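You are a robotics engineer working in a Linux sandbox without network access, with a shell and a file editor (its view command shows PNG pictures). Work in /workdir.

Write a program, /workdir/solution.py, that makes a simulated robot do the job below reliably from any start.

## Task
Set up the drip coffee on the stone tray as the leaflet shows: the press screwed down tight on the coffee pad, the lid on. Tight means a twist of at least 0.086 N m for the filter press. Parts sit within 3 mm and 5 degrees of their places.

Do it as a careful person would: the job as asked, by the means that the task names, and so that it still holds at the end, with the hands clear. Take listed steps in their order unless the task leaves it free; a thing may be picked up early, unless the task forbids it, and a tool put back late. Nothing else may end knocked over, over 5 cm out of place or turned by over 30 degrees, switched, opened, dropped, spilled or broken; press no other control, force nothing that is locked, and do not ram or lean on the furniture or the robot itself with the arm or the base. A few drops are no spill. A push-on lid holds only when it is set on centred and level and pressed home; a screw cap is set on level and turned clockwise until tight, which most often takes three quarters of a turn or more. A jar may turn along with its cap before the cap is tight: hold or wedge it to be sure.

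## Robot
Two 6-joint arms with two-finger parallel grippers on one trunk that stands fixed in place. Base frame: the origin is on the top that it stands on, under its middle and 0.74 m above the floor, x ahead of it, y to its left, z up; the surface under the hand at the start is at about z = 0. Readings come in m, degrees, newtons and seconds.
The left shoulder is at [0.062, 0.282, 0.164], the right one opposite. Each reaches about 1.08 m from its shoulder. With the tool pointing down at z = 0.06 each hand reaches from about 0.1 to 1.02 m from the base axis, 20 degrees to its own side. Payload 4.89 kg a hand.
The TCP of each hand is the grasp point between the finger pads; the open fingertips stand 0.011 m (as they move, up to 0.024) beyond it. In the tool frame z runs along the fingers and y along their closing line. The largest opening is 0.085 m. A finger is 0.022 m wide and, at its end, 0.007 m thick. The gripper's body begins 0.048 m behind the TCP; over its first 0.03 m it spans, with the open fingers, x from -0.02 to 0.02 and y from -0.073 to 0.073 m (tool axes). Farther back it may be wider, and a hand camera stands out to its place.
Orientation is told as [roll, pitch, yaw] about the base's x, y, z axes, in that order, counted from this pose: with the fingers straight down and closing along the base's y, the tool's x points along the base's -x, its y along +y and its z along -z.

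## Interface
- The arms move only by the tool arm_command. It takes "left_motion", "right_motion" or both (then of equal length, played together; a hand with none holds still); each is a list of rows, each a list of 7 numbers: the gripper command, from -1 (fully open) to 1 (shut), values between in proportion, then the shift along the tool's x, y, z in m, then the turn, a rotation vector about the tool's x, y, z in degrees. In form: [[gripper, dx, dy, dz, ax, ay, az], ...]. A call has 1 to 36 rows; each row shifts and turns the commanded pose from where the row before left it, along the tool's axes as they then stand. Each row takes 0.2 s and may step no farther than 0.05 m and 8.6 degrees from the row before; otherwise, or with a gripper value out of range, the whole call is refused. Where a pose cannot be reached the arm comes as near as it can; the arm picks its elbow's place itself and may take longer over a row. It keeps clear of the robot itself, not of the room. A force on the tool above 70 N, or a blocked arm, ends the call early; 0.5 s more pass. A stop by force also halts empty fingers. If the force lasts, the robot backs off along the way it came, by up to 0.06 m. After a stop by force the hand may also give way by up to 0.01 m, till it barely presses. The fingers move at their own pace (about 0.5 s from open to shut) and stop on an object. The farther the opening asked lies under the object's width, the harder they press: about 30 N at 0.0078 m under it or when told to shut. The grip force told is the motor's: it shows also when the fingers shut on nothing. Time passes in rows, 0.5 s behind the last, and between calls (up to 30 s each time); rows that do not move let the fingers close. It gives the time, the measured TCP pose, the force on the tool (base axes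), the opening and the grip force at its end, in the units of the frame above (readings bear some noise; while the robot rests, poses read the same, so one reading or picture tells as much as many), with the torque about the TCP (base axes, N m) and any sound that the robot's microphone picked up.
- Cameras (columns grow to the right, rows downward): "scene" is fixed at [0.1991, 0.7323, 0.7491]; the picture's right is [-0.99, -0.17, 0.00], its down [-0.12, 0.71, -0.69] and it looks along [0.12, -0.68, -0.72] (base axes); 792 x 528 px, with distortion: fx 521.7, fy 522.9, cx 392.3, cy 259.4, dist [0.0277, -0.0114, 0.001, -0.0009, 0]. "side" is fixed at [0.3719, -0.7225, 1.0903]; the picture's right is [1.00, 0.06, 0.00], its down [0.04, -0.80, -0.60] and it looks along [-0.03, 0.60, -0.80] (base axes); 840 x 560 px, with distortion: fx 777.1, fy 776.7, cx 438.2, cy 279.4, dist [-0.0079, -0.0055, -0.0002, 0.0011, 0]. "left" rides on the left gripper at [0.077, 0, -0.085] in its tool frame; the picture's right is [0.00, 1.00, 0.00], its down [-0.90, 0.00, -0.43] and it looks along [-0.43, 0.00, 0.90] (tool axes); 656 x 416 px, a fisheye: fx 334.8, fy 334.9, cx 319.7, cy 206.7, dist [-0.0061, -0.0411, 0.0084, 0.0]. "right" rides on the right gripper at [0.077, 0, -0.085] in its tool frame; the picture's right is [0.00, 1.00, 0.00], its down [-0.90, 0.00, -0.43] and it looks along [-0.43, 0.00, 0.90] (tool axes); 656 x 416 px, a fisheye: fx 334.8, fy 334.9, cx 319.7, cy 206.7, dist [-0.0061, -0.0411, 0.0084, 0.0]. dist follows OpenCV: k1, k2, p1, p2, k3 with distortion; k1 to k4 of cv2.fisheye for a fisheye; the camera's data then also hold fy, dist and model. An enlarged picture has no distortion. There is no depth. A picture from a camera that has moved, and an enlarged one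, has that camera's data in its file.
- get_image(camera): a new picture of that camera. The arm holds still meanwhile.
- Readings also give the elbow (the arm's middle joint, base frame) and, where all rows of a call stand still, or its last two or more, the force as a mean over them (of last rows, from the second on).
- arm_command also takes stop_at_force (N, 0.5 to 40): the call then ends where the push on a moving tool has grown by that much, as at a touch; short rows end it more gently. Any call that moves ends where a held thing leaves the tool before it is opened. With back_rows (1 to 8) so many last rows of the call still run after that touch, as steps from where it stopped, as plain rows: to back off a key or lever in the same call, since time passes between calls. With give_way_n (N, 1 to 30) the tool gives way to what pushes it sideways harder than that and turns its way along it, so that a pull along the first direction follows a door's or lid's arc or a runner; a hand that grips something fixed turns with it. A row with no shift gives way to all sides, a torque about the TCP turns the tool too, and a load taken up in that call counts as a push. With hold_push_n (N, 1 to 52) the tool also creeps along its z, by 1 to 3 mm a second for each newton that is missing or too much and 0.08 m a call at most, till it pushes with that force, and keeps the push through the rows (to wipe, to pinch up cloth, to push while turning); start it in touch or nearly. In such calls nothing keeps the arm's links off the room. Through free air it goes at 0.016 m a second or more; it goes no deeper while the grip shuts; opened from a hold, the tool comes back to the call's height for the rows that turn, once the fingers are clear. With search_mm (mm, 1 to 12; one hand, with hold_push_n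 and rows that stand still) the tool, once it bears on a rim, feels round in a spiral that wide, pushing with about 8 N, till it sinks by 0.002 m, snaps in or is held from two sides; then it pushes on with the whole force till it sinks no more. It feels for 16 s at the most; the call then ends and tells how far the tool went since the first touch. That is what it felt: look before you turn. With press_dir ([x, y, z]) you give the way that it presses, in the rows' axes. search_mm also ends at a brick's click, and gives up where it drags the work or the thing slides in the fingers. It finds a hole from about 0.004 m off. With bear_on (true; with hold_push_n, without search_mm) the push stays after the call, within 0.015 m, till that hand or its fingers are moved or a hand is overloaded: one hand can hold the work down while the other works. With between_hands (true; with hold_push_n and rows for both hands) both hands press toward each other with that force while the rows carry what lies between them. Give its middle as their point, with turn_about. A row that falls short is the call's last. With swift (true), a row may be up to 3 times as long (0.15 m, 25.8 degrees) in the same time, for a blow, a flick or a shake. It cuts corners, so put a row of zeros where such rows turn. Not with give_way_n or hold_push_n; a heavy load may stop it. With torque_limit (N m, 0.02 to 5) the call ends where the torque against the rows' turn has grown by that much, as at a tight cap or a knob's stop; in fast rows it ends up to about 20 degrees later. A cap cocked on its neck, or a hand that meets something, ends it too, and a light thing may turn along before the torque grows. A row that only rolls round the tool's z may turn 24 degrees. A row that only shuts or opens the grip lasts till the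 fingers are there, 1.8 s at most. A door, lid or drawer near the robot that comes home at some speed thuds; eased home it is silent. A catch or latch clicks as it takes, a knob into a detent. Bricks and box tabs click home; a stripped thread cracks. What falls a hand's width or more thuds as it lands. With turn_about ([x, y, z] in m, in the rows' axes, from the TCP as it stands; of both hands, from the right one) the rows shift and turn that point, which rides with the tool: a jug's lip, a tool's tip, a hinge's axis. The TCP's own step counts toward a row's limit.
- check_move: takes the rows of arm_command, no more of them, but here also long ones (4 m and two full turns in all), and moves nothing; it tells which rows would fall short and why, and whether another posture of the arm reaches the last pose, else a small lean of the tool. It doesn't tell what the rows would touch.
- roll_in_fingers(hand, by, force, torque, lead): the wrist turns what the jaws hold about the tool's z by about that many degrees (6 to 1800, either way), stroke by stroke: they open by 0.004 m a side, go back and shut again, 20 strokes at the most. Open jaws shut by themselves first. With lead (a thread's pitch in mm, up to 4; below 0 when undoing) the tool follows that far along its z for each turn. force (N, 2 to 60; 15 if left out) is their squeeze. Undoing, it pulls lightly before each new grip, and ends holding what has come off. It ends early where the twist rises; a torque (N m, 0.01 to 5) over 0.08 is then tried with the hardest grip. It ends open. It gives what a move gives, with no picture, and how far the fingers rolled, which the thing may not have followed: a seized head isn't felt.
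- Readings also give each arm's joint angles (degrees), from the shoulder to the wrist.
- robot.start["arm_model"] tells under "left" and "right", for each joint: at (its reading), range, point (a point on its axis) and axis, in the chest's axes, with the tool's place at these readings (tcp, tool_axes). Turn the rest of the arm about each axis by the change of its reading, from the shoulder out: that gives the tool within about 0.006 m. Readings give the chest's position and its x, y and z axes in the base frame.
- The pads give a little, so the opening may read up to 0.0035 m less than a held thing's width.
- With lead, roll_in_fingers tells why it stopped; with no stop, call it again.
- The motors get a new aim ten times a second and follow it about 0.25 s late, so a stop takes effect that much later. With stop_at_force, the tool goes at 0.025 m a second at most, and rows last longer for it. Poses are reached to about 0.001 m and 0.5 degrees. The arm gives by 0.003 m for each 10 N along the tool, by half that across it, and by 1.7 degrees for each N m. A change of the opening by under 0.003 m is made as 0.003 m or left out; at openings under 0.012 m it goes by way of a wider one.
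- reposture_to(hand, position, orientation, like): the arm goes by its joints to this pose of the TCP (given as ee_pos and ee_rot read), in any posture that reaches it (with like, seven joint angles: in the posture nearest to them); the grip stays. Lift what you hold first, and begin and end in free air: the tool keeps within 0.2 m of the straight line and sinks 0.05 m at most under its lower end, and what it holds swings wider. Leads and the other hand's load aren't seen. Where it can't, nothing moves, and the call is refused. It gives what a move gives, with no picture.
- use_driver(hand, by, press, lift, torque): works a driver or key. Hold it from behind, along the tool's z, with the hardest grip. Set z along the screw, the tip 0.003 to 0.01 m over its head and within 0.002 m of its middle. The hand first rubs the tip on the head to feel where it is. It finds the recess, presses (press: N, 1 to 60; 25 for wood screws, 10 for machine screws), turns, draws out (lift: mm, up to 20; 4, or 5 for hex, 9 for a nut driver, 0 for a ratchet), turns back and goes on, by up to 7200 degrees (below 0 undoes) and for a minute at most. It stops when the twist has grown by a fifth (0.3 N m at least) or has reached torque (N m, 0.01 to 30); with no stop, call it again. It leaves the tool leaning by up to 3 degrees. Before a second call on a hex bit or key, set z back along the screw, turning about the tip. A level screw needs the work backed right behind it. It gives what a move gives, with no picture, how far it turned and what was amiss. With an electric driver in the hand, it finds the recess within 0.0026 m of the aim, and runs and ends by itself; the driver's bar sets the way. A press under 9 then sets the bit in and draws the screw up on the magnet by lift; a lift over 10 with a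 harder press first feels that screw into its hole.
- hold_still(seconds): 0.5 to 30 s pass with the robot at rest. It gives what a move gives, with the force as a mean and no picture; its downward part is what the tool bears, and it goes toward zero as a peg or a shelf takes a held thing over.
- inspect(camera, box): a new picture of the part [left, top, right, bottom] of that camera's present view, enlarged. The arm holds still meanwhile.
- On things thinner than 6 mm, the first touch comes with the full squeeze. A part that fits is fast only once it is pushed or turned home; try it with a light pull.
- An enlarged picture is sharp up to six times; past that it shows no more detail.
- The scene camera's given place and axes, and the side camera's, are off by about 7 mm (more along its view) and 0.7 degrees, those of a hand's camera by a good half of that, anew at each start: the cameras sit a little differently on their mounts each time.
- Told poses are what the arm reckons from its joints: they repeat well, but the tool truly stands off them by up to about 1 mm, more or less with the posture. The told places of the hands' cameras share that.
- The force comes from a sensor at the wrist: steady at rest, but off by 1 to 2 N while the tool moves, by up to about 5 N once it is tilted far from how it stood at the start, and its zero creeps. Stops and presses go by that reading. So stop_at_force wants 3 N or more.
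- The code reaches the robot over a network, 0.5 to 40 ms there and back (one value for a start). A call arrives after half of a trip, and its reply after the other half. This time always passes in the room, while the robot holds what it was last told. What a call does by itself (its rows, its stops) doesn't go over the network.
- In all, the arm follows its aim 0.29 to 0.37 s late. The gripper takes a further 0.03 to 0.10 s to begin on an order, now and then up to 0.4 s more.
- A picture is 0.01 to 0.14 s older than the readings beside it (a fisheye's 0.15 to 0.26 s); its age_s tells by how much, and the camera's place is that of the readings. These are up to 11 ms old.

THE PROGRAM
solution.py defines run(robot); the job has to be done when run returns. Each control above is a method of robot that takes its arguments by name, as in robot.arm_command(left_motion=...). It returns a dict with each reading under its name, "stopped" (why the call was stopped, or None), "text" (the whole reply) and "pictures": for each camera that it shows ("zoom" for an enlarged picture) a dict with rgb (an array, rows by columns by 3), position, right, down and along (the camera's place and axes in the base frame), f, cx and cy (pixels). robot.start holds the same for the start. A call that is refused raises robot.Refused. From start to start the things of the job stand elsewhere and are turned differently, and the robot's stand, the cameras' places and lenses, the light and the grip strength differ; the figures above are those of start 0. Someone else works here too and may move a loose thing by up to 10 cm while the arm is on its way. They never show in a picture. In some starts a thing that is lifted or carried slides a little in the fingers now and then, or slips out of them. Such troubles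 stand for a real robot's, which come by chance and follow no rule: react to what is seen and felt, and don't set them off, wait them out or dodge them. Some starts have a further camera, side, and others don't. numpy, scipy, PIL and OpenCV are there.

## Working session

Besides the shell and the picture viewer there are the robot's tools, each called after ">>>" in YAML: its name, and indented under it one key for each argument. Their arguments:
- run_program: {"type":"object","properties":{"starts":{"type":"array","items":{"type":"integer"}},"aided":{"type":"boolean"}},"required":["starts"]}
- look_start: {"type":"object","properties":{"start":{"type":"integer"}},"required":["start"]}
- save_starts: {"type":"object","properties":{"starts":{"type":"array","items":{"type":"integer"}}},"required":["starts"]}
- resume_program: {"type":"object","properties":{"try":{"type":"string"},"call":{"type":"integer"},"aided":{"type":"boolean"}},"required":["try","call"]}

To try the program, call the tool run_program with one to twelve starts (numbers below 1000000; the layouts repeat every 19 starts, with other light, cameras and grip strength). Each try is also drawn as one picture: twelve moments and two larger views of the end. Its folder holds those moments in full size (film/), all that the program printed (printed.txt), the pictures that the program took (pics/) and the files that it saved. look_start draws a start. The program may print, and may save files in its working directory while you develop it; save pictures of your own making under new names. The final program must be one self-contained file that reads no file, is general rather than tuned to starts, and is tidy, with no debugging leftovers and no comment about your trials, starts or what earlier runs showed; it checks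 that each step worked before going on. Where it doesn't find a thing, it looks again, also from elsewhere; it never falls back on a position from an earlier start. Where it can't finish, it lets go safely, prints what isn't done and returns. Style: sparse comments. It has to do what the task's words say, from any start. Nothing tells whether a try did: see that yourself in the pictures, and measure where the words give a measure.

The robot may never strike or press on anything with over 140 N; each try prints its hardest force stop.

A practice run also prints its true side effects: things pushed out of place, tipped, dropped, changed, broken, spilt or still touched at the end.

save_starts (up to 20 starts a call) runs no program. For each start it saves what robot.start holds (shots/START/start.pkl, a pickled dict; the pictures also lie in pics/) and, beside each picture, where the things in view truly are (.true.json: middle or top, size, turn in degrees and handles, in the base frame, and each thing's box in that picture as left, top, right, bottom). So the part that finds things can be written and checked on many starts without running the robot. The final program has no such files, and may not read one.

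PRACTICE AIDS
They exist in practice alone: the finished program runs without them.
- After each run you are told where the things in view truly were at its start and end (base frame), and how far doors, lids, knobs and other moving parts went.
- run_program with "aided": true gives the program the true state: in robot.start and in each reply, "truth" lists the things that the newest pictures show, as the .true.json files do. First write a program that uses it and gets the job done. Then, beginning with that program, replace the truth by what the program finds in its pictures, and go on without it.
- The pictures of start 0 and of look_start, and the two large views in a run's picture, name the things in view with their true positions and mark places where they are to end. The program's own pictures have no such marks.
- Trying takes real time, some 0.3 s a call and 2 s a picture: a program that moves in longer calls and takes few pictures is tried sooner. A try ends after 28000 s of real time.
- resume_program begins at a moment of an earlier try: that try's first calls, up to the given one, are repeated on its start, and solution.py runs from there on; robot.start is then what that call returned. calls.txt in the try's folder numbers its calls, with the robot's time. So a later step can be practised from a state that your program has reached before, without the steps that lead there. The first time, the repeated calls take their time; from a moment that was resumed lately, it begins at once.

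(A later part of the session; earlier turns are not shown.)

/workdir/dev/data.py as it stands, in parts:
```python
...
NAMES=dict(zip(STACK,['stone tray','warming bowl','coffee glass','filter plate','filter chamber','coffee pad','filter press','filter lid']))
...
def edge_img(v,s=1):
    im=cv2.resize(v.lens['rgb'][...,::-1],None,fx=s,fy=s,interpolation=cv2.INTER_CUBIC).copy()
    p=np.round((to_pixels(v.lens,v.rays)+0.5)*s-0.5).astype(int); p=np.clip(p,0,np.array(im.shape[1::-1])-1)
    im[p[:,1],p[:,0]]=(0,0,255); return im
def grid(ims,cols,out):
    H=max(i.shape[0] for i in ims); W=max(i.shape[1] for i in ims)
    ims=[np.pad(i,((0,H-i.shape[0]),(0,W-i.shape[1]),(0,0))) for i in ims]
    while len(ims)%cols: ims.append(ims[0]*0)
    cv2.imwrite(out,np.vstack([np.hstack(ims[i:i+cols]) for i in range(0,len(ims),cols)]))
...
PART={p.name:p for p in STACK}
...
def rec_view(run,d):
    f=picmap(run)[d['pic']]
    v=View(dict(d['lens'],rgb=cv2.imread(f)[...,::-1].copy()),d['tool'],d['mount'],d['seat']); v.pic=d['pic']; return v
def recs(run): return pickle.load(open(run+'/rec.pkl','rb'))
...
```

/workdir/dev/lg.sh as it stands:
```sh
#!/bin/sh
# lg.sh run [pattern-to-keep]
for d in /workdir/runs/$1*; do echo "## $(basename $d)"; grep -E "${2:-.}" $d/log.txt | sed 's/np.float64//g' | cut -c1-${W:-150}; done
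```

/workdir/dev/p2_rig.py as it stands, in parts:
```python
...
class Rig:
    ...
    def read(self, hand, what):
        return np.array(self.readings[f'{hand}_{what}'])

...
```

```bash
cd /workdir; W=170 dev/lg.sh 019 'TROUBLE|MOVED|short|SOUND|slip|left the|====|no way' | grep -v 'add [a-z]*$' | head -90
```

```text
## 019_start21
[186  271.2] bring no way right (262.0 239.8 390.1 y61.8 t25.5) 
[253  364.5]    MOVED arm_command coffee pad [248, 211, 163] -> [248, 211, 123] t 0 y -93.0
[289  412.1] ==== screw_press 
[315  455.0]    MOVED arm_command filter chamber [247, 212, 134] -> [249, 212, 134] t 0 y 105.0
[315  455.0]    MOVED arm_command coffee pad [248, 212, 122] -> [250, 212, 122] t 0 y -93.0
[315  455.0]    MOVED arm_command filter press [247, 212, 155] -> [249, 212, 154] t 0 y 0.0
[316  457.0]    MOVED arm_command filter chamber [249, 212, 134] -> [247, 212, 134] t 0 y 105.0
[316  457.0]    MOVED arm_command coffee pad [250, 212, 122] -> [248, 211, 122] t 0 y -93.0
[316  457.0]    MOVED arm_command filter press [249, 212, 154] -> [247, 212, 154] t 0 y 0.0
[327  477.4]    MOVED arm_command filter press [247, 212, 154] -> [249, 212, 153] t 0 y 0.0
[328  478.6]    MOVED arm_command filter press [249, 212, 153] -> [247, 212, 153] t 0 y 0.0
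[333  487.8]    MOVED arm_command filter chamber [247, 212, 134] -> [249, 212, 134] t 0 y 105.0
[333  487.8]    MOVED arm_command coffee pad [248, 212, 122] -> [250, 211, 122] t 0 y -93.0
[333  487.8]    MOVED arm_command filter press [247, 212, 153] -> [249, 212, 153] t 0 y 180.0
[334  489.7]    MOVED arm_command filter chamber [249, 212, 134] -> [247, 212, 134] t 0 y 105.0
[334  489.7]    MOVED arm_command coffee pad [250, 211, 122] -> [248, 211, 122] t 0 y -93.0
[334  489.7]    MOVED arm_command filter press [249, 212, 153] -> [247, 212, 153] t 0 y 180.0
[354  521.4] bring TROUBLE the left arm stopped: it fell short
[354  521.4] screw_press TROUBLE the left arm stopped: it fell short
[357  528.4] ==== screw_press 
[357  528.4] bring no way left (306.2 190.9 261.4 y-19.6 t0.0) 
[357  528.4] bring no way left (303.8 238.4 261.4 y25.4 t0.0) 
[357  528.4] bring no way left (274.3 155.6 261.4 y-64.6 t0.0) 
[410  616.0]    MOVED arm_command coffee pad [250, 213, 122] -> [249, 211, 122] t 0 y -93.0
## 019_start25
[ 54   77.3] bring no way right (364.7 340.9 157.4 y115.5 t28.0) 
[ 58   83.1] bring no way right (416.1 332.8 210.0 y55.5 t25.0) 
[178  256.3]    MOVED arm_command filter plate [390, 292, 114] -> [390, 292, 112] t 0 y -95.0
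[224  323.3]    check: right hand would fall short: row 19 (row 19: the arm would meet the robot's body; short by 0.011 m and 0.0 degrees; no clear posture reaches the la
[225  323.3]    check: right hand would fall short: row 19 (row 19: the arm would meet the robot's body; short by 0.011 m and 0.0 degrees; no clear posture reaches the la
[226  323.3]    check: right hand would fall short: row 19 (row 19: the arm would meet the robot's body; short by 0.011 m and 0.0 degrees; no clear posture reaches the la
[226  323.3] bring no way right (220.0 388.0 130.0 y45.0 t0.0) 
[254  367.5]    MOVED arm_command coffee pad [391, 293, 161] -> [391, 293, 123] t 0 y 167.0
[290  412.7] ==== screw_press 
[300  431.2]    MOVED arm_command filter chamber [390, 292, 134] -> [392, 291, 134] t 0 y 28.0
[300  431.2]    MOVED arm_command filter press [390, 292, 155] -> [392, 291, 155] t 0 y -12.0
[374  548.7]    MOVED arm_command filter chamber [392, 291, 134] -> [390, 292, 134] t 0 y 28.0
[374  548.7]    MOVED arm_command filter press [392, 291, 152] -> [390, 292, 152] t 0 y -12.0
[388  566.4]    MOVED arm_command filter lid [335, 84, 19] -> [266, 156, 19] t 0 y -167.0
[390  567.4] pick_up TROUBLE the lid is not between the fingers
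## 019_start29
[100  145.0]    MOVED arm_command warming bowl [366, 357, 25] -> [369, 359, 26] t 1 y -178.0
[123  174.0]    MOVED arm_command coffee glass [429, 184, 43] -> [451, 136, 43] t 0 y 54.0
[151  208.7]    STOP row 8 (left hand): the held thing left the tool [(10, 0.1637, [0.4, 0.4, -1.3])]
[151  208.7] pick_up TROUBLE the part slipped out of the left hand
[273  361.3] search TROUBLE the glass was not found
[273  361.3] pick_up TROUBLE the glass was not found
## 019_start30
[195  290.1]    MOVED arm_command filter plate [348, 529, 9] -> [311, 607, 9] t 0 y -169.0
[197  291.1] pick_up TROUBLE the plate is not between the fingers
[211  312.8] bring no way left (292.4 618.6 290.1 y116.6 t25.5) 
[364  498.5]    MOVED arm_command coffee pad [352, 162, 163] -> [352, 162, 123] t 0 y -118.0
[406  551.8] ==== screw_press 
[493  689.4]    MOVED arm_command filter plate [354, 163, 112] -> [352, 163, 112] t 0 y 94.0
[514  715.6]    STOP row 10 (left hand): the held thing left the tool [(10, 0.1556, [-0.6, -0.9, -0.8])]
[514  715.6]    SOUND ['heard: thud']
[514  715.6] pick_up TROUBLE the part slipped out of the left hand
[515  716.5]    MOVED arm_command filter lid [164, -153, 26] -> [164, -153, 19] t 0 y 35.0
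## 019_start32
[253  360.8]    MOVED arm_command coffee pad [361, 167, 163] -> [361, 167, 123] t 0 y 33.0
[296  412.8] ==== screw_press 
[303  421.5]    check: left hand would fall short: row 12, 13, 14 (row 12: the arm would meet the robot's body; short by 0.046 m and 7.0 degrees; another posture of the a
[304  421.5]    check: left hand would fall short: row 11, 12, 13 (row 11: the arm would meet the robot's body; short by 0.058 m and 9.0 degrees; another posture of the a
[305  421.5]    check: left hand would fall short: row 10, 11, 12 (row 10: the arm would meet the robot's body; short by 0.07 m and 13.0 degrees; another posture of the a
[305  421.5] bring no way left (297.2 153.3 163.4 y11.3 t74.0) 
[368  534.3] bring TROUBLE the right arm stopped: it fell short
[368  534.3] screw_press TROUBLE the right arm stopped: it fell short
[371  541.2] ==== screw_press 
[371  541.2] bring no way right (399.4 214.3 261.4 y51.2 t0.0) 
[371  541.2] bring no way right (353.7 227.7 261.4 y96.2 t0.0) 
[420  624.5]    MOVED arm_command coffee pad [362, 166, 122] -> [362, 168, 122] t 0 y 28.0
[421  625.8]    MOVED arm_command filter chamber [362, 168, 134] -> [359, 168, 134] t 0 y 3.0
[421  625.8]    MOVED arm_command coffee pad [362, 168, 122] -> [360, 167, 122] t 0 y 33.0
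[421  625.8]    MOVED arm_command filter press [362, 168, 152] -> [359, 167, 152] t 0 y -38.0
## 019_start34
[ 99  152.4]    MOVED arm_command warming bowl [356, 240, 25] -> [354, 240, 26] t 1 y -81.0
[166  249.6]    MOVED arm_command filter plate [138, 248, 9] -> [140, 248, 9] t 0 y -24.0
[254  369.2]    MOVED arm_command coffee pad [364, 6, 162] -> [364, 6, 123] t 0 y -16.0
[292  417.1] ==== screw_press 
```

```bash
cd /workdir; grep -A200 '==== screw_press' runs/019_start21/log.txt | cut -c1-200 | sed 's/np.float64//g' | head -90; sed -n '350,358p' runs/019_start21/calls.txt | cut -c1-400
```

```text
[289  412.1] ==== screw_press 
[292  413.6] look look_down r chamber (247.5 211.7 104.9 y-75.8 t0.1) [0.55] true(248 211 105 y105 t0)
[292  413.6] look look_inside r press (247.5 211.7 132.4 y45.1 t0.2) [0.96] true(248 211 132 y-135 t0)
[292  413.6] holds 18 right z=[-0.2436  0.9598 -0.1392] x=[ 0.0342 -0.1349 -0.9903] low -180 
[298  427.3] grip r 0.0500 -> 0.0592 F23.0 f[-2.6  1.1 -0.7] 
[302  432.4] look look_down l press (247.5 211.8 132.3 y44.5 t0.2) [0.9] true(247 212 132 y-135 t0)
[307  442.4] grip l 0.0000 -> 0.0067 F28.0 f[ 0.9 -0.4 -0.3] 
[313  450.4] grip l 0.0000 -> 0.0067 F27.9 f[ 0.8 -1.4  0.6] 
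[315  455.0]    MOVED arm_command filter chamber [247, 212, 134] -> [249, 212, 134] t 0 y 105.0
[315  455.0]    MOVED arm_command coffee pad [248, 212, 122] -> [250, 212, 122] t 0 y -93.0
[315  455.0]    MOVED arm_command filter press [247, 212, 155] -> [249, 212, 154] t 0 y 0.0
[316  457.0]    MOVED arm_command filter chamber [249, 212, 134] -> [247, 212, 134] t 0 y 105.0
[316  457.0]    MOVED arm_command coffee pad [250, 212, 122] -> [248, 211, 122] t 0 y -93.0
[316  457.0]    MOVED arm_command filter press [249, 212, 154] -> [247, 212, 154] t 0 y 0.0
[319  461.5] grip l 0.0000 -> 0.0067 F28.0 f[ 0.9 -1.6 -0.6] 
[325  472.7] grip l 0.0000 -> 0.0067 F28.3 f[ 1.5 -0.7  0. ] 
[327  477.4]    MOVED arm_command filter press [247, 212, 154] -> [249, 212, 153] t 0 y 0.0
[328  478.6]    MOVED arm_command filter press [249, 212, 153] -> [247, 212, 153] t 0 y 0.0
[331  483.1] grip l 0.0000 -> 0.0067 F27.2 f[ 1.2 -1.2 -0.7] 
[333  487.8]    MOVED arm_command filter chamber [247, 212, 134] -> [249, 212, 134] t 0 y 105.0
[333  487.8]    MOVED arm_command coffee pad [248, 212, 122] -> [250, 211, 122] t 0 y -93.0
[333  487.8]    MOVED arm_command filter press [247, 212, 153] -> [249, 212, 153] t 0 y 180.0
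[334  489.7]    MOVED arm_command filter chamber [249, 212, 134] -> [247, 212, 134] t 0 y 105.0
[334  489.7]    MOVED arm_command coffee pad [250, 211, 122] -> [248, 211, 122] t 0 y -93.0
[334  489.7]    MOVED arm_command filter press [249, 212, 153] -> [247, 212, 153] t 0 y 180.0
[337  494.3] grip l 0.0000 -> 0.0067 F28.0 f[ 1.1 -1.  -0.6] 
[343  504.5] grip l 0.0000 -> 0.0067 F27.9 f[ 0.6 -1.5 -0.3] 
[345  508.5]    STOP row 13 (left hand): the torque grew by the amount asked [(15, 0.1898, [1.4, -0.4, -0.5])]
[347  510.6]    rest [(0.07, [1.0, -1.0, -0.6]), (-0.62, [-2.7, 0.6, 0.2])]
[349  512.8]    rest [(0.21, [0.6, -0.4, -0.3]), (-0.74, [-2.6, 0.6, -0.4])]
[351  516.4] turn_press  
[354  521.4] bring TROUBLE the left arm stopped: it fell short
[354  521.4] screw_press TROUBLE the left arm stopped: it fell short
[357  528.4] recover  
[357  528.4] ==== screw_press 
[357  528.4] bring no way left (306.2 190.9 261.4 y-19.6 t0.0) 
[357  528.4] bring no way left (303.8 238.4 261.4 y25.4 t0.0) 
[357  528.4] bring no way left (274.3 155.6 261.4 y-64.6 t0.0) 
[362  536.2] look look_down l chamber (248.0 212.4 104.7 y-76.7 t0.5) [0.59] true(248 213 105 y103 t0)
[362  536.2] look look_inside l press (248.5 212.6 129.0 y41.7 t0.1) [0.89] true(248 213 129 y-138 t0)
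[362  536.2] holds 16 right z=[-0.228   0.9637 -0.1392] x=[ 0.032  -0.1354 -0.9903] low -180 
[370  552.2] grip r 0.0500 -> 0.0592 F22.3 f[-2.3 -0.3 -0.2] 
[374  557.2] look look_down l press (248.6 213.2 129.3 y40.8 t0.8) [0.91] true(249 213 129 y-138 t0)
[379  567.0] grip l 0.0000 -> 0.0071 F27.5 f[ 1.  -1.  -0.4] 
[381  568.9]    STOP row 3 (left hand): the torque grew by the amount asked [(4, 0.1866, [1.2, -0.2, 0.0])]
[383  571.1]    rest [(0.2, [1.4, -0.9, -1.0]), (-0.62, [-2.5, 1.1, -0.3])]
[385  573.2]    rest [(0.28, [1.2, 0.2, -0.6]), (-0.7, [-2.3, 0.4, 0.5])]
[387  577.1] turn_press  
[398  600.0] look look_down l chamber (248.1 213.4 104.8 y-86.2 t0.6) [0.52] true(249 214 105 y94 t0)
[398  600.0] look look_inside l press (248.6 213.4 129.3 y31.1 t0.3) [0.93] true(249 214 129 y-149 t0)
[398  600.0] screw_press  cpu4.2
[398  600.0] ==== add lid
[398  600.0] grasps chamber 4 left (248.7 213.4 157.9 y-86.2 t0.0) 
[403  606.6] look approach l chamber (248.4 213.2 104.8 y-86.1 t0.3) [0.73] true(249 214 105 y94 t0)
[403  606.6] grasps chamber 4 left (248.4 212.9 157.9 y-86.1 t0.0) 
[408  612.4] look take_hold l chamber (248.2 213.3 104.7 y-85.9 t0.2) [0.73] true(249 214 105 y94 t0)
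[409  614.0] grip l 0.0500 -> 0.0592 F23.4 f[ 1.8 -0.2 -0.2] 
[410  616.0]    MOVED arm_command coffee pad [250, 213, 122] -> [249, 211, 122] t 0 y -93.0
[416  622.0] look look_down l chamber (247.7 211.2 104.6 y-75.8 t0.1) [0.58] true(248 212 105 y104 t0)
[416  622.0] look look_inside l press (247.7 211.2 129.2 y41.2 t0.5) [0.9] true(248 212 129 y-138 t0)
[416  622.0] grasps lid 45 left (444.0 102.0 50.3 y-75.0 t0.0) 
[421  628.4] look approach l lid (443.8 102.6 0.2 y-0.0 t0.1) [0.97] true(444 102 0 y157 t0)
[421  628.4] grasps lid 45 left (443.8 102.6 50.5 y-75.0 t0.0) 
[426  634.8] look take_hold l lid (443.7 102.3 -0.3 y-0.0 t0.1) [0.78] true(444 102 0 y157 t0)
[427  636.4] grip l 0.0000 -> 0.0176 F27.5 f[ 1.5 -0.6 -0.4] 
[431  641.9] look check_load l lid (444.0 102.8 104.1 y0.0 t0.2) [0.58] true(444 103 105 y157 t0)
[435  646.7] look set_down l chamber (247.3 211.1 104.9 y-75.9 t0.2) [0.57] true(248 212 105 y104 t0)
[438  650.6] look check_load l lid (248.1 210.7 189.0 y4.8 t0.2) [0.56] true(248 211 189 y162 t0)
[440  656.3]    STOP row 16 (left hand): touch [(16, 0.2074, [0.8, -0.5, 0.3])]
[446  661.7] look look_down l lid (247.7 211.4 156.8 y4.5 t0.2) [0.94] true(248 211 157 y162 t0)
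[446  661.7] fault lid 0.09 target (247.5 211.2 156.9 y-75.5 t0.0) 
[448  666.2] end cpu 72.50379261
350 513.9 s arm_command
351 516.4 s arm_command
352 517.6 s arm_command
353 517.6 s check_move
354 521.4 s arm_command
355 522.5 s arm_command
356 523.4 s arm_command
357 528.4 s arm_command
358 528.5 s check_move
```

```bash
cd /workdir; grep -B3 -A12 'TROUBLE\|fault chamber' runs/019_start30/log.txt | cut -c1-200 | sed 's/np.float64//g' | sed -n 1,110p
```

```text
[192  284.2] grasps plate 45 left (376.2 500.2 35.4 y45.0 t0.0) 
[195  290.1]    MOVED arm_command filter plate [348, 529, 9] -> [311, 607, 9] t 0 y -169.0
[197  291.1] look take_hold l plate None [0.1] true(311 607 0 y-169 t0)
[197  291.1] pick_up TROUBLE the plate is not between the fingers
[202  304.2] recover  
[202  304.2] ==== add plate
[202  304.2] grasps plate 45 left (388.2 529.2 35.4 y90.0 t0.0) 
[207  308.9] look approach l plate None [0.03] true(311 607 0 y-169 t0)
[211  312.8] bring no way left (292.4 618.6 290.1 y116.6 t25.5) 
[215  317.0] spot 2 views; leaflet (518.7 182.7 0.0 y6.7 t0.0)
[215  317.0]      plate (310.0 606.0 0.0 y0.0 t0.0) true(311 607 0 y-169 t0)
[215  317.0] search  
[215  317.0] grasps plate 37 left (320.6 566.4 35.1 y15.0 t0.0) 
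[219  321.1] look approach l plate (310.6 607.7 0.3 y0.0 t0.1) [0.81] true(311 607 0 y-169 t0)
[219  321.1] grasps plate 36 left (281.6 636.7 35.4 y45.0 t0.0) 
[223  324.9] look approach l plate (309.9 607.4 0.1 y-0.0 t0.1) [0.83] true(311 607 0 y-169 t0)
--
[291  409.9] look check_load l chamber (352.0 162.8 133.2 y-91.2 t0.1) [0.71] true(352 163 133 y-83 t0)
[293  415.6]    STOP row 15 (left hand): touch [(15, 0.1753, [-0.1, -0.7, -0.7])]
[299  420.6] look look_down l chamber (351.2 162.4 105.2 y-82.2 t0.4) [0.73] true(352 162 105 y-82 t0)
[299  420.6] fault chamber 1.76 target (351.6 162.5 105.1 y-91.0 t0.0) 
[302  424.6] recover  
[302  424.6] ==== add chamber
[306  428.7] check_tray (351.1 162.6 -0.2 y-91.5 t0.0)true(352 162 0 y89 t0) 
[306  428.7] grasps chamber 4 left (351.3 162.0 158.3 y-82.2 t0.0) 
[311  433.8] look approach l chamber (351.1 162.3 105.0 y-82.4 t0.3) [0.75] true(352 162 105 y-82 t0)
[311  433.8] grasps chamber 4 left (351.2 162.0 158.1 y-82.4 t0.0) 
[316  439.2] look take_hold l chamber (351.1 162.1 105.2 y-82.4 t0.2) [0.72] true(352 162 105 y-82 t0)
[317  440.5] grip l 0.0500 -> 0.0592 F27.0 f[ 0.  -1.1  0.4] 
[321  444.7] look check_load l chamber (350.4 163.0 159.1 y-82.3 t0.5) [0.72] true(351 163 159 y-82 t0)
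[325  448.2] look set_down l plate (352.0 162.8 103.2 y-90.0 t0.7) [0.75] true(352 163 103 y95 t0)
[325  448.2] fault plate 0.08 target (351.7 162.8 103.4 y-91.5 t0.0) 
[328  451.8] look check_load l chamber (351.6 162.5 133.1 y-91.2 t0.1) [0.73] true(352 162 133 y-91 t0)
[330  457.4]    STOP row 15 (left hand): touch [(15, 0.1589, [0.4, -0.9, -0.4])]
[336  462.6] look look_down l chamber (351.9 162.4 105.5 y-92.0 t0.3) [0.74] true(352 162 105 y-92 t0)
[336  462.6] fault chamber 0.22 target (351.5 162.6 105.2 y-91.5 t0.0) 
[336  462.6] ==== add pad
[336  462.6] grasps pad 45 left (180.0 152.0 28.0 y-105.0 t0.0) 
[342  468.7] look approach l pad (181.1 153.3 0.2 y-0.0 t0.2) [0.72] true(181 153 0 y-126 t0)
[342  468.7] grasps pad 45 left (181.0 153.2 28.2 y-105.0 t0.0) 
[347  475.8] look take_hold l pad (180.8 153.5 0.1 y-0.0 t0.2) [0.73] true(181 153 0 y-126 t0)
[349  478.1] grip l 0.0470 -> 0.0508 F17.8 f[-0.1 -0.7 -1.5] 
[353  483.3] look check_load l pad (179.9 153.1 105.1 y-0.0 t0.2) [0.71] true(181 153 105 y-126 t0)
[358  489.3] look set_down l chamber (352.2 162.1 105.0 y-92.0 t0.2) [0.61] true(352 162 105 y-92 t0)
[361  492.9] look check_load l pad (351.7 162.1 175.4 y8.3 t0.5) [0.72] true(352 162 175 y-118 t0)
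[364  498.5]    MOVED arm_command coffee pad [352, 162, 163] -> [352, 162, 123] t 0 y -118.0
[369  502.7] look look_down l pad (351.7 162.1 113.3 y8.5 t2.4) [0.62] true(352 162 116 y-118 t0)
[369  502.7] fault pad 0.55 target (352.0 162.1 115.0 y-91.5 t0.0) 
--
[512  711.5] grip l 0.0000 -> 0.0180 F33.0 f[ 0.1 -0.5 -1.2] 
[514  715.6]    STOP row 10 (left hand): the held thing left the tool [(10, 0.1556, [-0.6, -0.9, -0.8])]
[514  715.6]    SOUND ['heard: thud']
[514  715.6] pick_up TROUBLE the part slipped out of the left hand
[515  716.5]    MOVED arm_command filter lid [164, -153, 26] -> [164, -153, 19] t 0 y 35.0
[517  721.7] recover  
[517  721.7] ==== add lid
[517  721.7] grasps lid 45 left (163.5 -152.7 50.3 y-120.0 t0.0) 
[522  725.8] look approach l lid (163.5 -153.0 0.4 y0.0 t0.1) [0.99] true(164 -153 0 y35 t0)
[522  725.8] grasps lid 45 left (163.4 -153.0 50.6 y-105.0 t0.0) 
[527  732.8] look take_hold l lid (163.3 -152.9 -0.1 y-0.0 t0.2) [0.79] true(164 -153 0 y35 t0)
[529  734.8] grip l 0.0000 -> 0.0180 F33.2 f[-0.7 -0.1 -0.2] 
[533  740.0] look check_load l lid (162.7 -152.8 104.8 y-0.0 t0.2) [0.61] true(163 -153 105 y35 t0)
[537  746.3] look set_down l chamber (351.1 163.8 105.2 y-91.1 t0.5) [0.58] true(351 163 105 y-91 t0)
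[540  749.9] look check_load l lid (350.3 163.9 188.5 y48.5 t0.1) [0.56] true(351 164 189 y83 t0)
[542  755.4]    STOP row 16 (left hand): touch [(16, 0.2072, [0.0, -0.7, -0.2])]
```

```bash
cd /workdir; cat dev/data.py; cat dev/show.py | head -40; cat dev/offline.py; cat dev/mkresume.py; cat runs/018_start36/printed.txt | cut -c1-400
```

```text
# offline helpers
import json,glob,os,sys
exec(open('/workdir/dev/p1_geom.py').read()); exec(open('/workdir/dev/p0_parts.py').read()); exec(open('/workdir/dev/p3_vision.py').read())
NAMES=dict(zip(STACK,['stone tray','warming bowl','coffee glass','filter plate','filter chamber','coffee pad','filter press','filter lid']))
np.set_printoptions(precision=4,suppress=True,linewidth=160)
def load_shot(png):
    j=json.load(open(png[:-4]+'.json')); j['rgb']=cv2.imread(png)[...,::-1].copy(); return j
def load_run(d):
    log=[json.loads(l) for l in open(d+'/log.jsonl')]
    pics=[p for p in sorted(glob.glob(d+'/pics/*.png')) if not os.path.basename(p).startswith('000_')]
    mount={h:np.eye(4) for h in SIDE}; out=[]
    for l,p in zip(log,pics):
        v=View(load_shot(p),np.array(l['tool']),mount[l['hand']]); v.tag,v.hand,v.truth,v.file=l['tag'],l['hand'],l['truth'],p; out.append(v)
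    return out,mount
def edge_img(v,s=1):
    im=cv2.resize(v.lens['rgb'][...,::-1],None,fx=s,fy=s,interpolation=cv2.INTER_CUBIC).copy()
    p=np.round((to_pixels(v.lens,v.rays)+0.5)*s-0.5).astype(int); p=np.clip(p,0,np.array(im.shape[1::-1])-1)
    im[p[:,1],p[:,0]]=(0,0,255); return im
def grid(ims,cols,out):
    H=max(i.shape[0] for i in ims); W=max(i.shape[1] for i in ims)
    ims=[np.pad(i,((0,H-i.shape[0]),(0,W-i.shape[1]),(0,0))) for i in ims]
    while len(ims)%cols: ims.append(ims[0]*0)
    cv2.imwrite(out,np.vstack([np.hstack(ims[i:i+cols]) for i in range(0,len(ims),cols)]))
import pickle
PART={p.name:p for p in STACK}
import functools
@functools.cache
def picmap(run):
    calls=[int(l.split()[0]) for l in open(run+'/calls.txt') if l.split()[-1] in('get_image','inspect')]
    files=sorted([p for p in glob.glob(run+'/pics/*.png') if int(os.path.basename(p).split('_')[0])>0],key=lambda p:int(os.path.basename(p).split('_')[0]))
    assert len(calls)==len(files),(len(calls),len(files))
    return dict(zip(calls,files))
def rec_view(run,d):
    f=picmap(run)[d['pic']]
    v=View(dict(d['lens'],rgb=cv2.imread(f)[...,::-1].copy()),d['tool'],d['mount'],d['seat']); v.pic=d['pic']; return v
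def recs(run): return pickle.load(open(run+'/rec.pkl','rb'))
def overlay(v,part,poses,edges=True,label=''):
    im=edge_img(v) if edges else v.lens['rgb'][...,::-1].copy()
    for pose,col in zip(poses,[(0,255,0),(255,0,0),(0,255,255)]):
        if pose is None: continue
        for c in part.circles:
            for q in v.pixels(apply(pose,ring(c.radius,c.height,72))): cv2.circle(im,tuple(int(x) for x in np.round(q*8)),9,col,-1,cv2.LINE_AA,3)
        if len(part.dark):
            for pc in part.dark: cv2.polylines(im,[np.round(cv2.convexHull(v.pixels(apply(pose,pc)).astype(np.float32))*8).astype(int)],True,col,1,cv2.LINE_AA,3)
    cv2.putText(im,label,(5,18),0,0.6,(255,0,255),2); return im
def dual(v,pose,part):
    cam=inverse(pose)@v.camera; C=cam[:3,3]; n=v.across@cam[:3,:3].T; ray=v.rays@cam[:3,:3].T
    t=np.c_[-n[:,1],n[:,0],0*n[:,0]]; t/=np.linalg.norm(t,axis=1,keepdims=True)+1e-12
    # point on the ray at mid height decides outward sign
    P=C+ray*((part.circles[0].height-C[2])/ray[:,2])[:,None]
    sg=np.sign((P[:,:2]*n[:,:2]).sum(1)); n=n*sg[:,None]
    d=n@C; th=np.arcsin(np.clip(n[:,2],-1,1))
    # distance of the ray from the axial plane of n, minimised over the part's height
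    off=[((C+ray*((z-C[2])/ray[:,2])[:,None])*t).sum(1) for z in(0,part.height)]
    ok=(np.minimum(*off)<0.002)&(np.maximum(*off)>-0.002)
    return np.degrees(th[ok]),d[ok],sg[ok]
def dual_plot(items,part,ref,lo=-12,hi=6,W=900,H=700,span=55,circles=None):
    im=np.full((H,W,3),255,np.uint8)
    X=lambda th:(th+span)/(2*span)*W; Y=lambda y:(hi-y)/(hi-lo)*H
    for y in range(int(lo),int(hi)+1,1 if hi-lo<25 else 5): cv2.line(im,(0,int(Y(y))),(W,int(Y(y))),(225,)*3); cv2.putText(im,str(y),(2,int(Y(y))),0,0.4,(0,0,0))
    for t in range(-50,51,10): cv2.line(im,(int(X(t)),0),(int(X(t)),H),(225,)*3); cv2.putText(im,str(t),(int(X(t)),H-3),0,0.4,(0,0,0))
    f=lambda c,th:c[0]*np.cos(np.radians(th))+c[1]*np.sin(np.radians(th))
    for c in ([(c.radius*1000,c.height*1000) for c in part.circles] if circles is None else circles):
        th=np.arange(-span,span); cv2.polylines(im,[np.c_[X(th),Y(f(c,th)-f(ref,th))].astype(int)],False,(0,200,0),1,cv2.LINE_AA)
    for v,pose in items:
        th,d,sg=dual(v,pose,part); y=d*1000-f(ref,th)
        for a,b,s in zip(X(th),Y(y),sg):
            if 0<=b<H and 0<=a<W: im[int(b),int(a)]=(0,0,255) if s>0 else (255,0,0)
    cv2.putText(im,f'{part.name} ref {ref}',(40,16),0,0.55,(0,0,0)); return im
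def standing(part,runs,kinds=('approach','pick_up','look_down','set_down'),limit=40):
    out=[]
    for run in runs:
        for r in recs(run):
            if r.get('part')==part.name and r['kind'] in kinds and r['pose'] is not None:
                t=r['truth'].get(NAMES[part])
                if t and t['tilt']==0 and len(out)<limit:
                    p=apply(r['pose'],[0,0,part.circles[0].height])
                    out.append([rec_view(run,r['view']),upright(p[0],p[1],t['foot_top_z'][0],yaw_of(r['pose']))])
    return out
def refit_xy(items,part,reaches=(4,3,2,1.5,1,1)):
    for it in items:
        f=Fit(it[0],part.circles,it[1],[0.005,0.005,0,0,0]); st,sh=f.settle(np.zeros(5),GRAIN*np.array(reaches)); it[1]=f.at(st)
def tune(items,part,rounds=4,fix=()):
    for reach in [0.6e-3,0.45e-3]+[0.3e-3]*rounds:
        ch=[[nearest_edges(v,p,c,reach,None) for c in part.circles] for v,p in items]
        x0=np.r_[[(c.radius,c.height) for c in part.circles]].ravel()*1000; n=len(x0)
        def res(x):
            for i,c in enumerate(part.circles): c.radius,c.height=x[2*i]*MM,x[2*i+1]*MM
            e=[misfit(v,p@shift(*x[n+2*k:n+2*k+2]*MM),c,w)/MM for k,((v,p),ws) in enumerate(zip(items,ch)) for c,w in zip(part.circles,ws)]
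            return np.concatenate(e+[(x[:n]-x0)*[30 if i in fix else 0.1 for i in range(n)],x[n:]*0.05])
        s=least_squares(res,np.r_[x0,np.zeros(2*len(items))],loss='cauchy',f_scale=0.12,max_nfev=12); res(s.x)
        for k,it in enumerate(items): it[1]=it[1]@shift(*s.x[n+2*k:n+2*k+2]*MM)
    print(part.name,len(items),'views',[(round(c.radius*1000,2),round(c.height*1000,2),round(float(np.mean([len(w[i]) for w in ch]))/72,2)) for i,c in enumerate(part.circles)],'rms %.3f'%np.sqrt(np.mean(s.fun**2)))
exec(open('/workdir/dev/data.py').read())
# show.py run pic pic ... [-e]
run=glob.glob(f'/workdir/runs/{sys.argv[1]}*')[0]; want=[int(a) for a in sys.argv[2:] if a.isdigit()]
ims=[overlay(rec_view(run,r['view']),PART[r['part']],[r['pose']],'-e' in sys.argv,f"{r['view']['pic']} {r['kind']} {r['part']}") for r in recs(run) if 'view' in r and r['view']['pic'] in want]
grid(ims,min(3,len(ims)),'/workdir/v/a.png')
# offline Job without a robot
exec(open('/workdir/dev/data.py').read()); exec(open('/workdir/dev/p2_rig.py').read()); exec(open('/workdir/dev/p4_job.py').read())
class FakeRig:
    def __init__(s):
        s.aim={h:posture(h,PARKED)[0] for h in SIDE}; s.jaws={h:OPEN for h in SIDE}; s.legs=[]
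    def opening(s,h): return s.jaws[h]
    def pose(s,h): return s.aim[h]
    def balls(s,h): return arm_balls(h,s.aim[h],s.jaws[h])
    def allows(s,h,legs): return True
    def travel(s,h,legs,pace=1): s.aim[h]=legs[-1](1); s.legs.append((h,legs))
def job_at(run,n=None,name=None):
    st=pickle.load(open(run+'/states.pkl','rb'))
    if n is None: n=[k for k,v in st.items() if v['stacked'][-1]==name][0]
    st=st[n]; j=Job.__new__(Job); j.rig=FakeRig(); j.room=Room(); j.planner=Planner(j.rig,j.room); j.places=j.room.places
    j.places.update({PART[k]:v for k,v in st['places'].items()}); j.stacked=[PART[k] for k in st['stacked']]; j.hand=st['hand']; j.room.leaflet=st['leaflet']; j.tight=False
    return j
# mkresume.py run call : writes dev/resume.py with the job's state at that call
import sys,glob,pickle,base64
st=pickle.load(open(glob.glob(f'/workdir/runs/{sys.argv[1]}*')[0]+'/states.pkl','rb'))
if len(sys.argv)<3: print({n:(len(s['stacked']),s['tight']) for n,s in st.items()}); sys.exit()
open('/workdir/dev/resume.py','w').write('''
import base64 as _b64
_ST=_pk.loads(_b64.b64decode(%r))
def _rinit(s,robot):
    s.robot=robot; s.readings=robot.start
    s.offset,s.mount,s.seat,s.jaws,s.lens=(_ST[k] for k in('offset','mount','seat','jaws','lens')); s.aim={h:s.pose(h) for h in SIDE}
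Rig.__init__=_rinit
def _bear(s):
    P={p.name:p for p in STACK}; s.places.update({P[n]:m for n,m in _ST['places'].items()}); s.stacked=[P[n] for n in _ST['stacked']]
    s.hand,s.room.leaflet,s.tight=_ST['hand'],_ST['leaflet'],_ST['tight']; s.rig.rest()
Job.get_bearings=_bear
'''%base64.b64encode(pickle.dumps(st[int(sys.argv[2])])))
lid no tip spot
{'name': 'coffee glass', 'centre': [0.213, -0.287, 0.029], 'size': [0.063, 0.063, 0.085], 'yaw': 143.0, 'tilt': 86, 'foot_top_z': [-0.015, 0.072]}
{'name': 'filter chamber', 'centre': [0.473, -0.012, 0.029], 'size': [0.08, 0.06, 0.058], 'yaw': 58.0, 'tilt': 0, 'foot_top_z': [0.0, 0.058]}
the part slipped out of the left hand; not done: bowl, glass, plate, chamber, pad, press, lid
```

```bash
cd /workdir; cat > /tmp/a.py <<'E'
exec(open('/workdir/dev/data.py').read())
for run in sorted(glob.glob('runs/018*')):
    for r in recs(run):
        if r['kind']=='close': print(run,r['part'],len(r['views']),r['truth'][NAMES[PART[r['part']]]])
run='runs/018_start39'
ims=[]
for r in recs(run):
    if r['kind']=='close' and r['part'] in('glass','press'): ims+=[cv2.resize(edge_img(rec_view(run,d)),None,fx=.75,fy=.75,interpolation=cv2.INTER_AREA) for d in r['views'][:3]]
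run='runs/018_start45'
for r in recs(run):
    if r['kind']=='close' and r['part'] in('chamber',): ims+=[cv2.resize(edge_img(rec_view(run,d)),None,fx=.75,fy=.75,interpolation=cv2.INTER_AREA) for d in r['views'][:3]]
grid(ims,3,'v/a.png')
E
python3 /tmp/a.py
```

```text
runs/018_start36 glass 5 {'name': 'coffee glass', 'centre': [0.213, -0.287, 0.029], 'size': [0.063, 0.063, 0.085], 'yaw': 143.0, 'tilt': 86, 'foot_top_z': [-0.015, 0.072]}
runs/018_start39 glass 6 {'name': 'coffee glass', 'centre': [0.221, -0.159, 0.029], 'size': [0.063, 0.063, 0.085], 'yaw': -35.0, 'tilt': 86, 'foot_top_z': [-0.018, 0.076]}
runs/018_start39 chamber 6 {'name': 'filter chamber', 'centre': [0.403, 0.499, 0.029], 'size': [0.08, 0.06, 0.058], 'yaw': -84.0, 'tilt': 0, 'foot_top_z': [0.0, 0.058]}
runs/018_start39 press 3 {'name': 'filter press', 'centre': [0.242, 0.395, 0.013], 'size': [0.052, 0.049, 0.045], 'yaw': 56.0, 'tilt': 117, 'foot_top_z': [-0.019, 0.045]}
runs/018_start39 lid 3 {'name': 'filter lid', 'centre': [-0.062, 0.253, 0.684], 'size': [0.062, 0.062, 0.037], 'yaw': -165.0, 'tilt': 12, 'foot_top_z': [0.658, 0.71]}
runs/018_start45 glass 6 {'name': 'coffee glass', 'centre': [0.27, -0.151, 0.043], 'size': [0.063, 0.063, 0.085], 'yaw': 105.0, 'tilt': 0, 'foot_top_z': [0.0, 0.085]}
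runs/018_start45 chamber 6 {'name': 'filter chamber', 'centre': [0.292, 0.105, 0.029], 'size': [0.08, 0.06, 0.058], 'yaw': 75.0, 'tilt': 89, 'foot_top_z': [-0.018, 0.077]}
runs/018_start45 press 6 {'name': 'filter press', 'centre': [0.252, 0.079, 0.023], 'size': [0.052, 0.049, 0.045], 'yaw': 154.0, 'tilt': 0, 'foot_top_z': [0.0, 0.045]}
runs/018_start45 lid 6 {'name': 'filter lid', 'centre': [0.201, 0.17, 0.224], 'size': [0.062, 0.062, 0.037], 'yaw': 33.0, 'tilt': 12, 'foot_top_z': [0.199, 0.249]}
runs/018_start47 glass 4 {'name': 'coffee glass', 'centre': [0.15, -0.273, 0.029], 'size': [0.063, 0.063, 0.085], 'yaw': 83.0, 'tilt': 86, 'foot_top_z': [-0.014, 0.072]}
runs/018_start47 chamber 5 {'name': 'filter chamber', 'centre': [0.498, -0.108, 0.029], 'size': [0.08, 0.06, 0.058], 'yaw': 63.0, 'tilt': 0, 'foot_top_z': [0.0, 0.058]}
runs/018_start47 press 6 {'name': 'filter press', 'centre': [0.238, -0.181, 0.018], 'size': [0.052, 0.049, 0.045], 'yaw': 109.0, 'tilt': 107, 'foot_top_z': [-0.02, 0.055]}
runs/018_start47 lid 2 {'name': 'filter lid', 'centre': [-0.066, 0.253, 0.685], 'size': [0.062, 0.062, 0.037], 'yaw': 89.0, 'tilt': 12, 'foot_top_z': [0.659, 0.712]}
```

View /workdir/v/a.png

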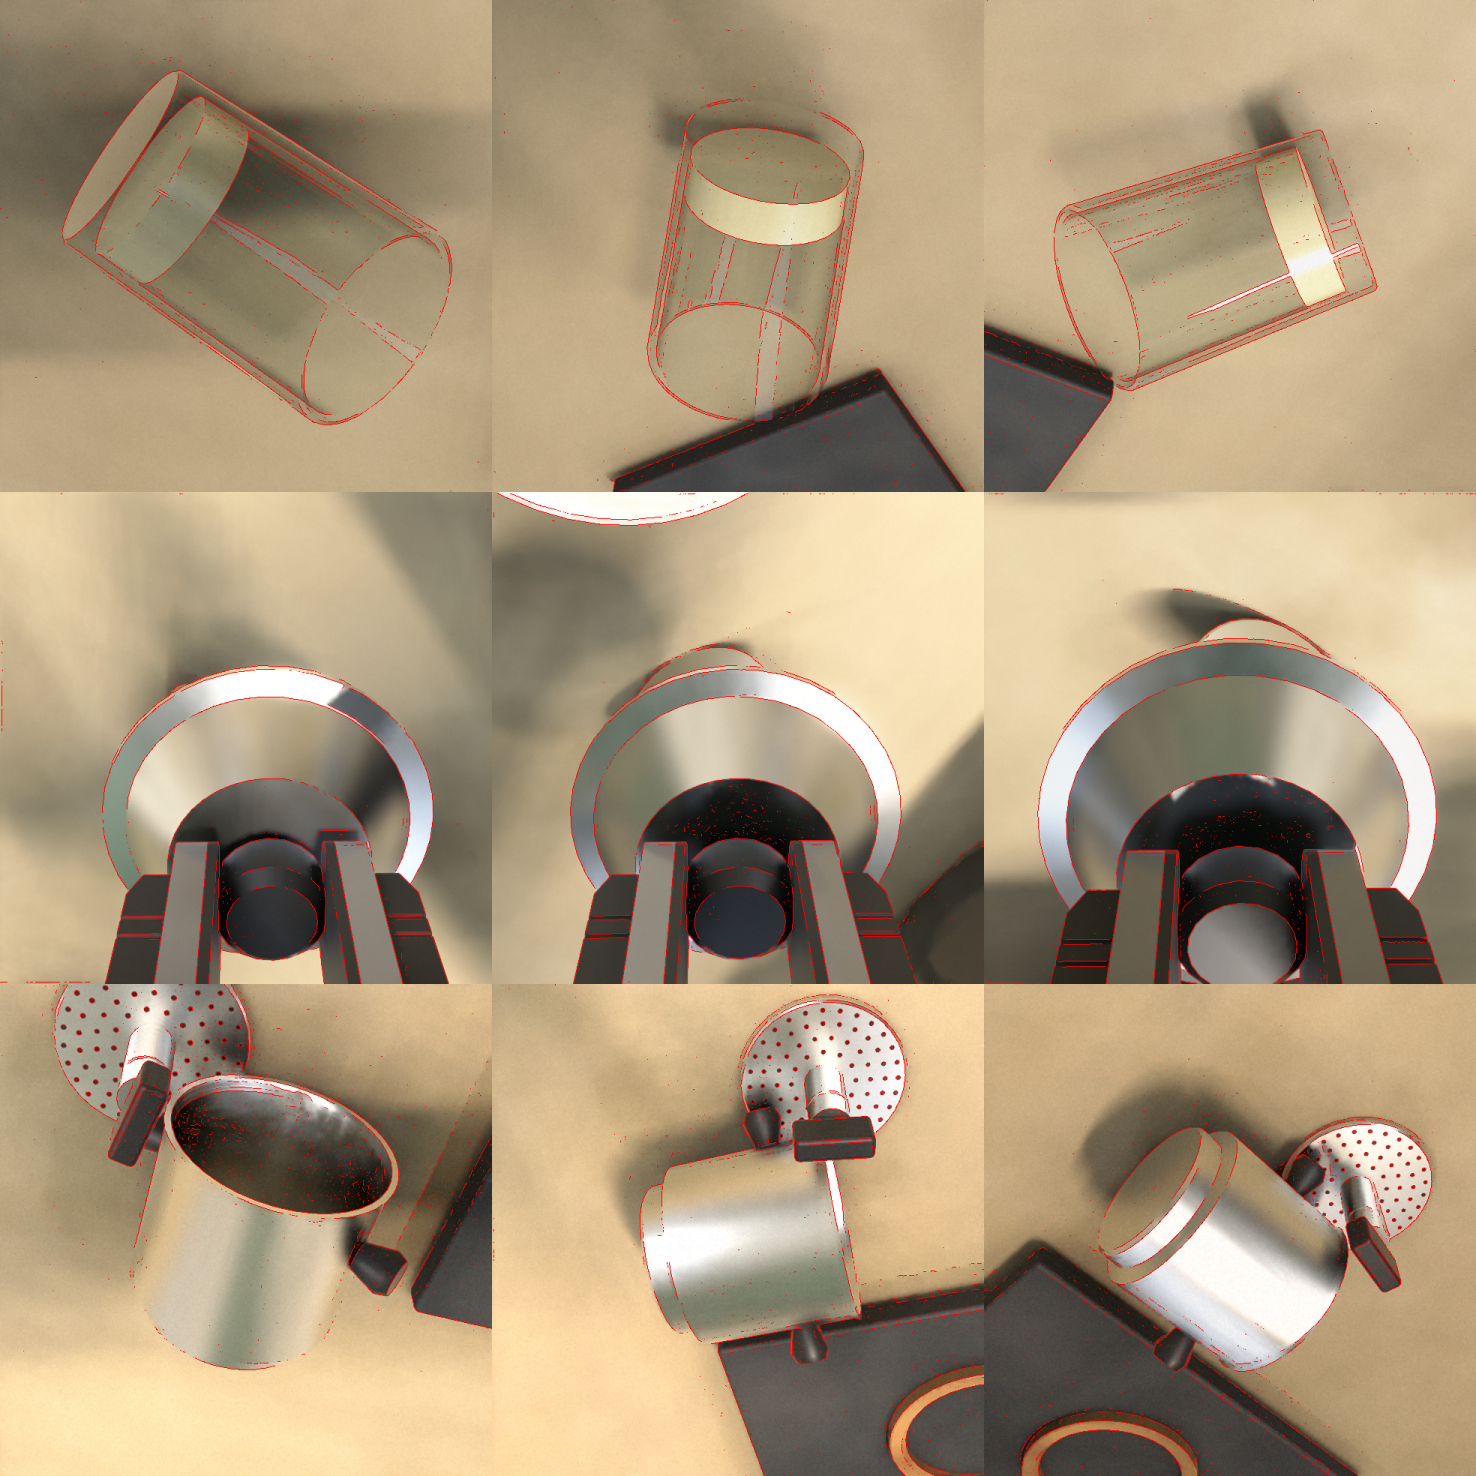

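```bash
cd /workdir; for d in runs/01[2-9]*; do [ -f $d/log.txt ] && awk -v d=$d '/====/{p=$NF} /left the tool/{print d,p,$0}' $d/log.txt | cut -c1-150; done; cat > /tmp/a.py <<'E'
exec(open('/workdir/dev/data.py').read())
run='runs/017_start33'
rs=[r for r in recs(run) if r.get('part')=='lid']
for r in rs: print(r['kind'],r['view']['pic'],r['truth']['filter lid'])
print([(r['kind'],len(r['views'])) for r in recs(run) if r['kind']=='survey'])
grid([cv2.resize(rec_view(run,r['view']).lens['rgb'][...,::-1],None,fx=.7,fy=.7) for r in rs[-6:]],3,'v/a.png')
E
python3 /tmp/a.py | cut -c1-220
```

```text
runs/015_start3  [428  521.5]    STOP stopped in row 9 (left hand): the held thing left the tool; the commanded pose is now the measured one [[-1.4, -
runs/017_start22 glass [137  183.4]    STOP row 8 (left hand): the held thing left the tool [(13, 0.1813, [0.2, 0.4, -0.2])]
runs/017_start25 plate [167  219.0]    STOP row 5 (left hand): the held thing left the tool [(10, 0.091, [0.4, -0.1, 0.2])]
runs/017_start25 chamber [224  297.0]    STOP row 7 (left hand): the held thing left the tool [(10, 0.1286, [0.5, 0.0, -0.6])]
runs/017_start25 pad [289  395.7]    STOP row 4 (right hand): the held thing left the tool [(4, 0.1804, [-0.4, 0.0, 0.2])]
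runs/017_start33 lid [431  581.8]    STOP row 6 (right hand): the held thing left the tool [(23, 0.2017, [-0.4, -1.1, 1.7])]
runs/018_start36  [267  402.1]    STOP row 3 (left hand): the held thing left the tool [(11, 0.1603, [-0.5, -0.1, 0.1])]
runs/019_start29 glass [151  208.7]    STOP row 8 (left hand): the held thing left the tool [(10, 0.1637, [0.4, 0.4, -1.3])]
runs/019_start30 lid [514  715.6]    STOP row 10 (left hand): the held thing left the tool [(10, 0.1556, [-0.6, -0.9, -0.8])]
approach 418 {'name': 'filter lid', 'centre': [0.057, -0.097, 0.019], 'size': [0.062, 0.062, 0.037], 'yaw': -163.0, 'tilt': 0, 'foot_top_z': [0.0, 0.037]}
pick_up 423 {'name': 'filter lid', 'centre': [0.057, -0.097, 0.019], 'size': [0.062, 0.062, 0.037], 'yaw': -163.0, 'tilt': 0, 'foot_top_z': [0.0, 0.037]}
check_load 429 {'name': 'filter lid', 'centre': [0.057, -0.097, 0.123], 'size': [0.062, 0.062, 0.037], 'yaw': -163.0, 'tilt': 0, 'foot_top_z': [0.104, 0.141]}
approach 440 {'name': 'filter lid', 'centre': [0.127, -0.033, 0.017], 'size': [0.062, 0.062, 0.037], 'yaw': -7.0, 'tilt': 129, 'foot_top_z': [-0.024, 0.059]}
pick_up 445 {'name': 'filter lid', 'centre': [0.126, -0.03, 0.017], 'size': [0.062, 0.062, 0.037], 'yaw': -7.0, 'tilt': 128, 'foot_top_z': [-0.024, 0.059]}
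approach 455 {'name': 'filter lid', 'centre': [0.126, -0.03, 0.017], 'size': [0.062, 0.062, 0.037], 'yaw': -7.0, 'tilt': 128, 'foot_top_z': [-0.024, 0.059]}
pick_up 460 {'name': 'filter lid', 'centre': [0.126, -0.03, 0.017], 'size': [0.062, 0.062, 0.037], 'yaw': -7.0, 'tilt': 128, 'foot_top_z': [-0.024, 0.059]}
approach 470 {'name': 'filter lid', 'centre': [0.126, -0.03, 0.017], 'size': [0.062, 0.062, 0.037], 'yaw': -7.0, 'tilt': 128, 'foot_top_z': [-0.024, 0.059]}
pick_up 475 {'name': 'filter lid', 'centre': [0.126, -0.029, 0.017], 'size': [0.062, 0.062, 0.037], 'yaw': -7.0, 'tilt': 128, 'foot_top_z': [-0.024, 0.059]}
approach 485 {'name': 'filter lid', 'centre': [0.126, -0.029, 0.017], 'size': [0.062, 0.062, 0.037], 'yaw': -7.0, 'tilt': 128, 'foot_top_z': [-0.024, 0.059]}
pick_up 490 {'name': 'filter lid', 'centre': [0.126, -0.029, 0.017], 'size': [0.062, 0.062, 0.037], 'yaw': -7.0, 'tilt': 128, 'foot_top_z': [-0.024, 0.059]}
approach 501 {'name': 'filter lid', 'centre': [0.126, -0.029, 0.017], 'size': [0.062, 0.062, 0.037], 'yaw': -7.0, 'tilt': 128, 'foot_top_z': [-0.024, 0.059]}
pick_up 506 {'name': 'filter lid', 'centre': [0.126, -0.028, 0.017], 'size': [0.062, 0.062, 0.037], 'yaw': -8.0, 'tilt': 128, 'foot_top_z': [-0.024, 0.059]}
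approach 516 {'name': 'filter lid', 'centre': [0.126, -0.028, 0.017], 'size': [0.062, 0.062, 0.037], 'yaw': -8.0, 'tilt': 128, 'foot_top_z': [-0.024, 0.059]}
[('survey', 8), ('survey', 8), ('survey', 3)]
```

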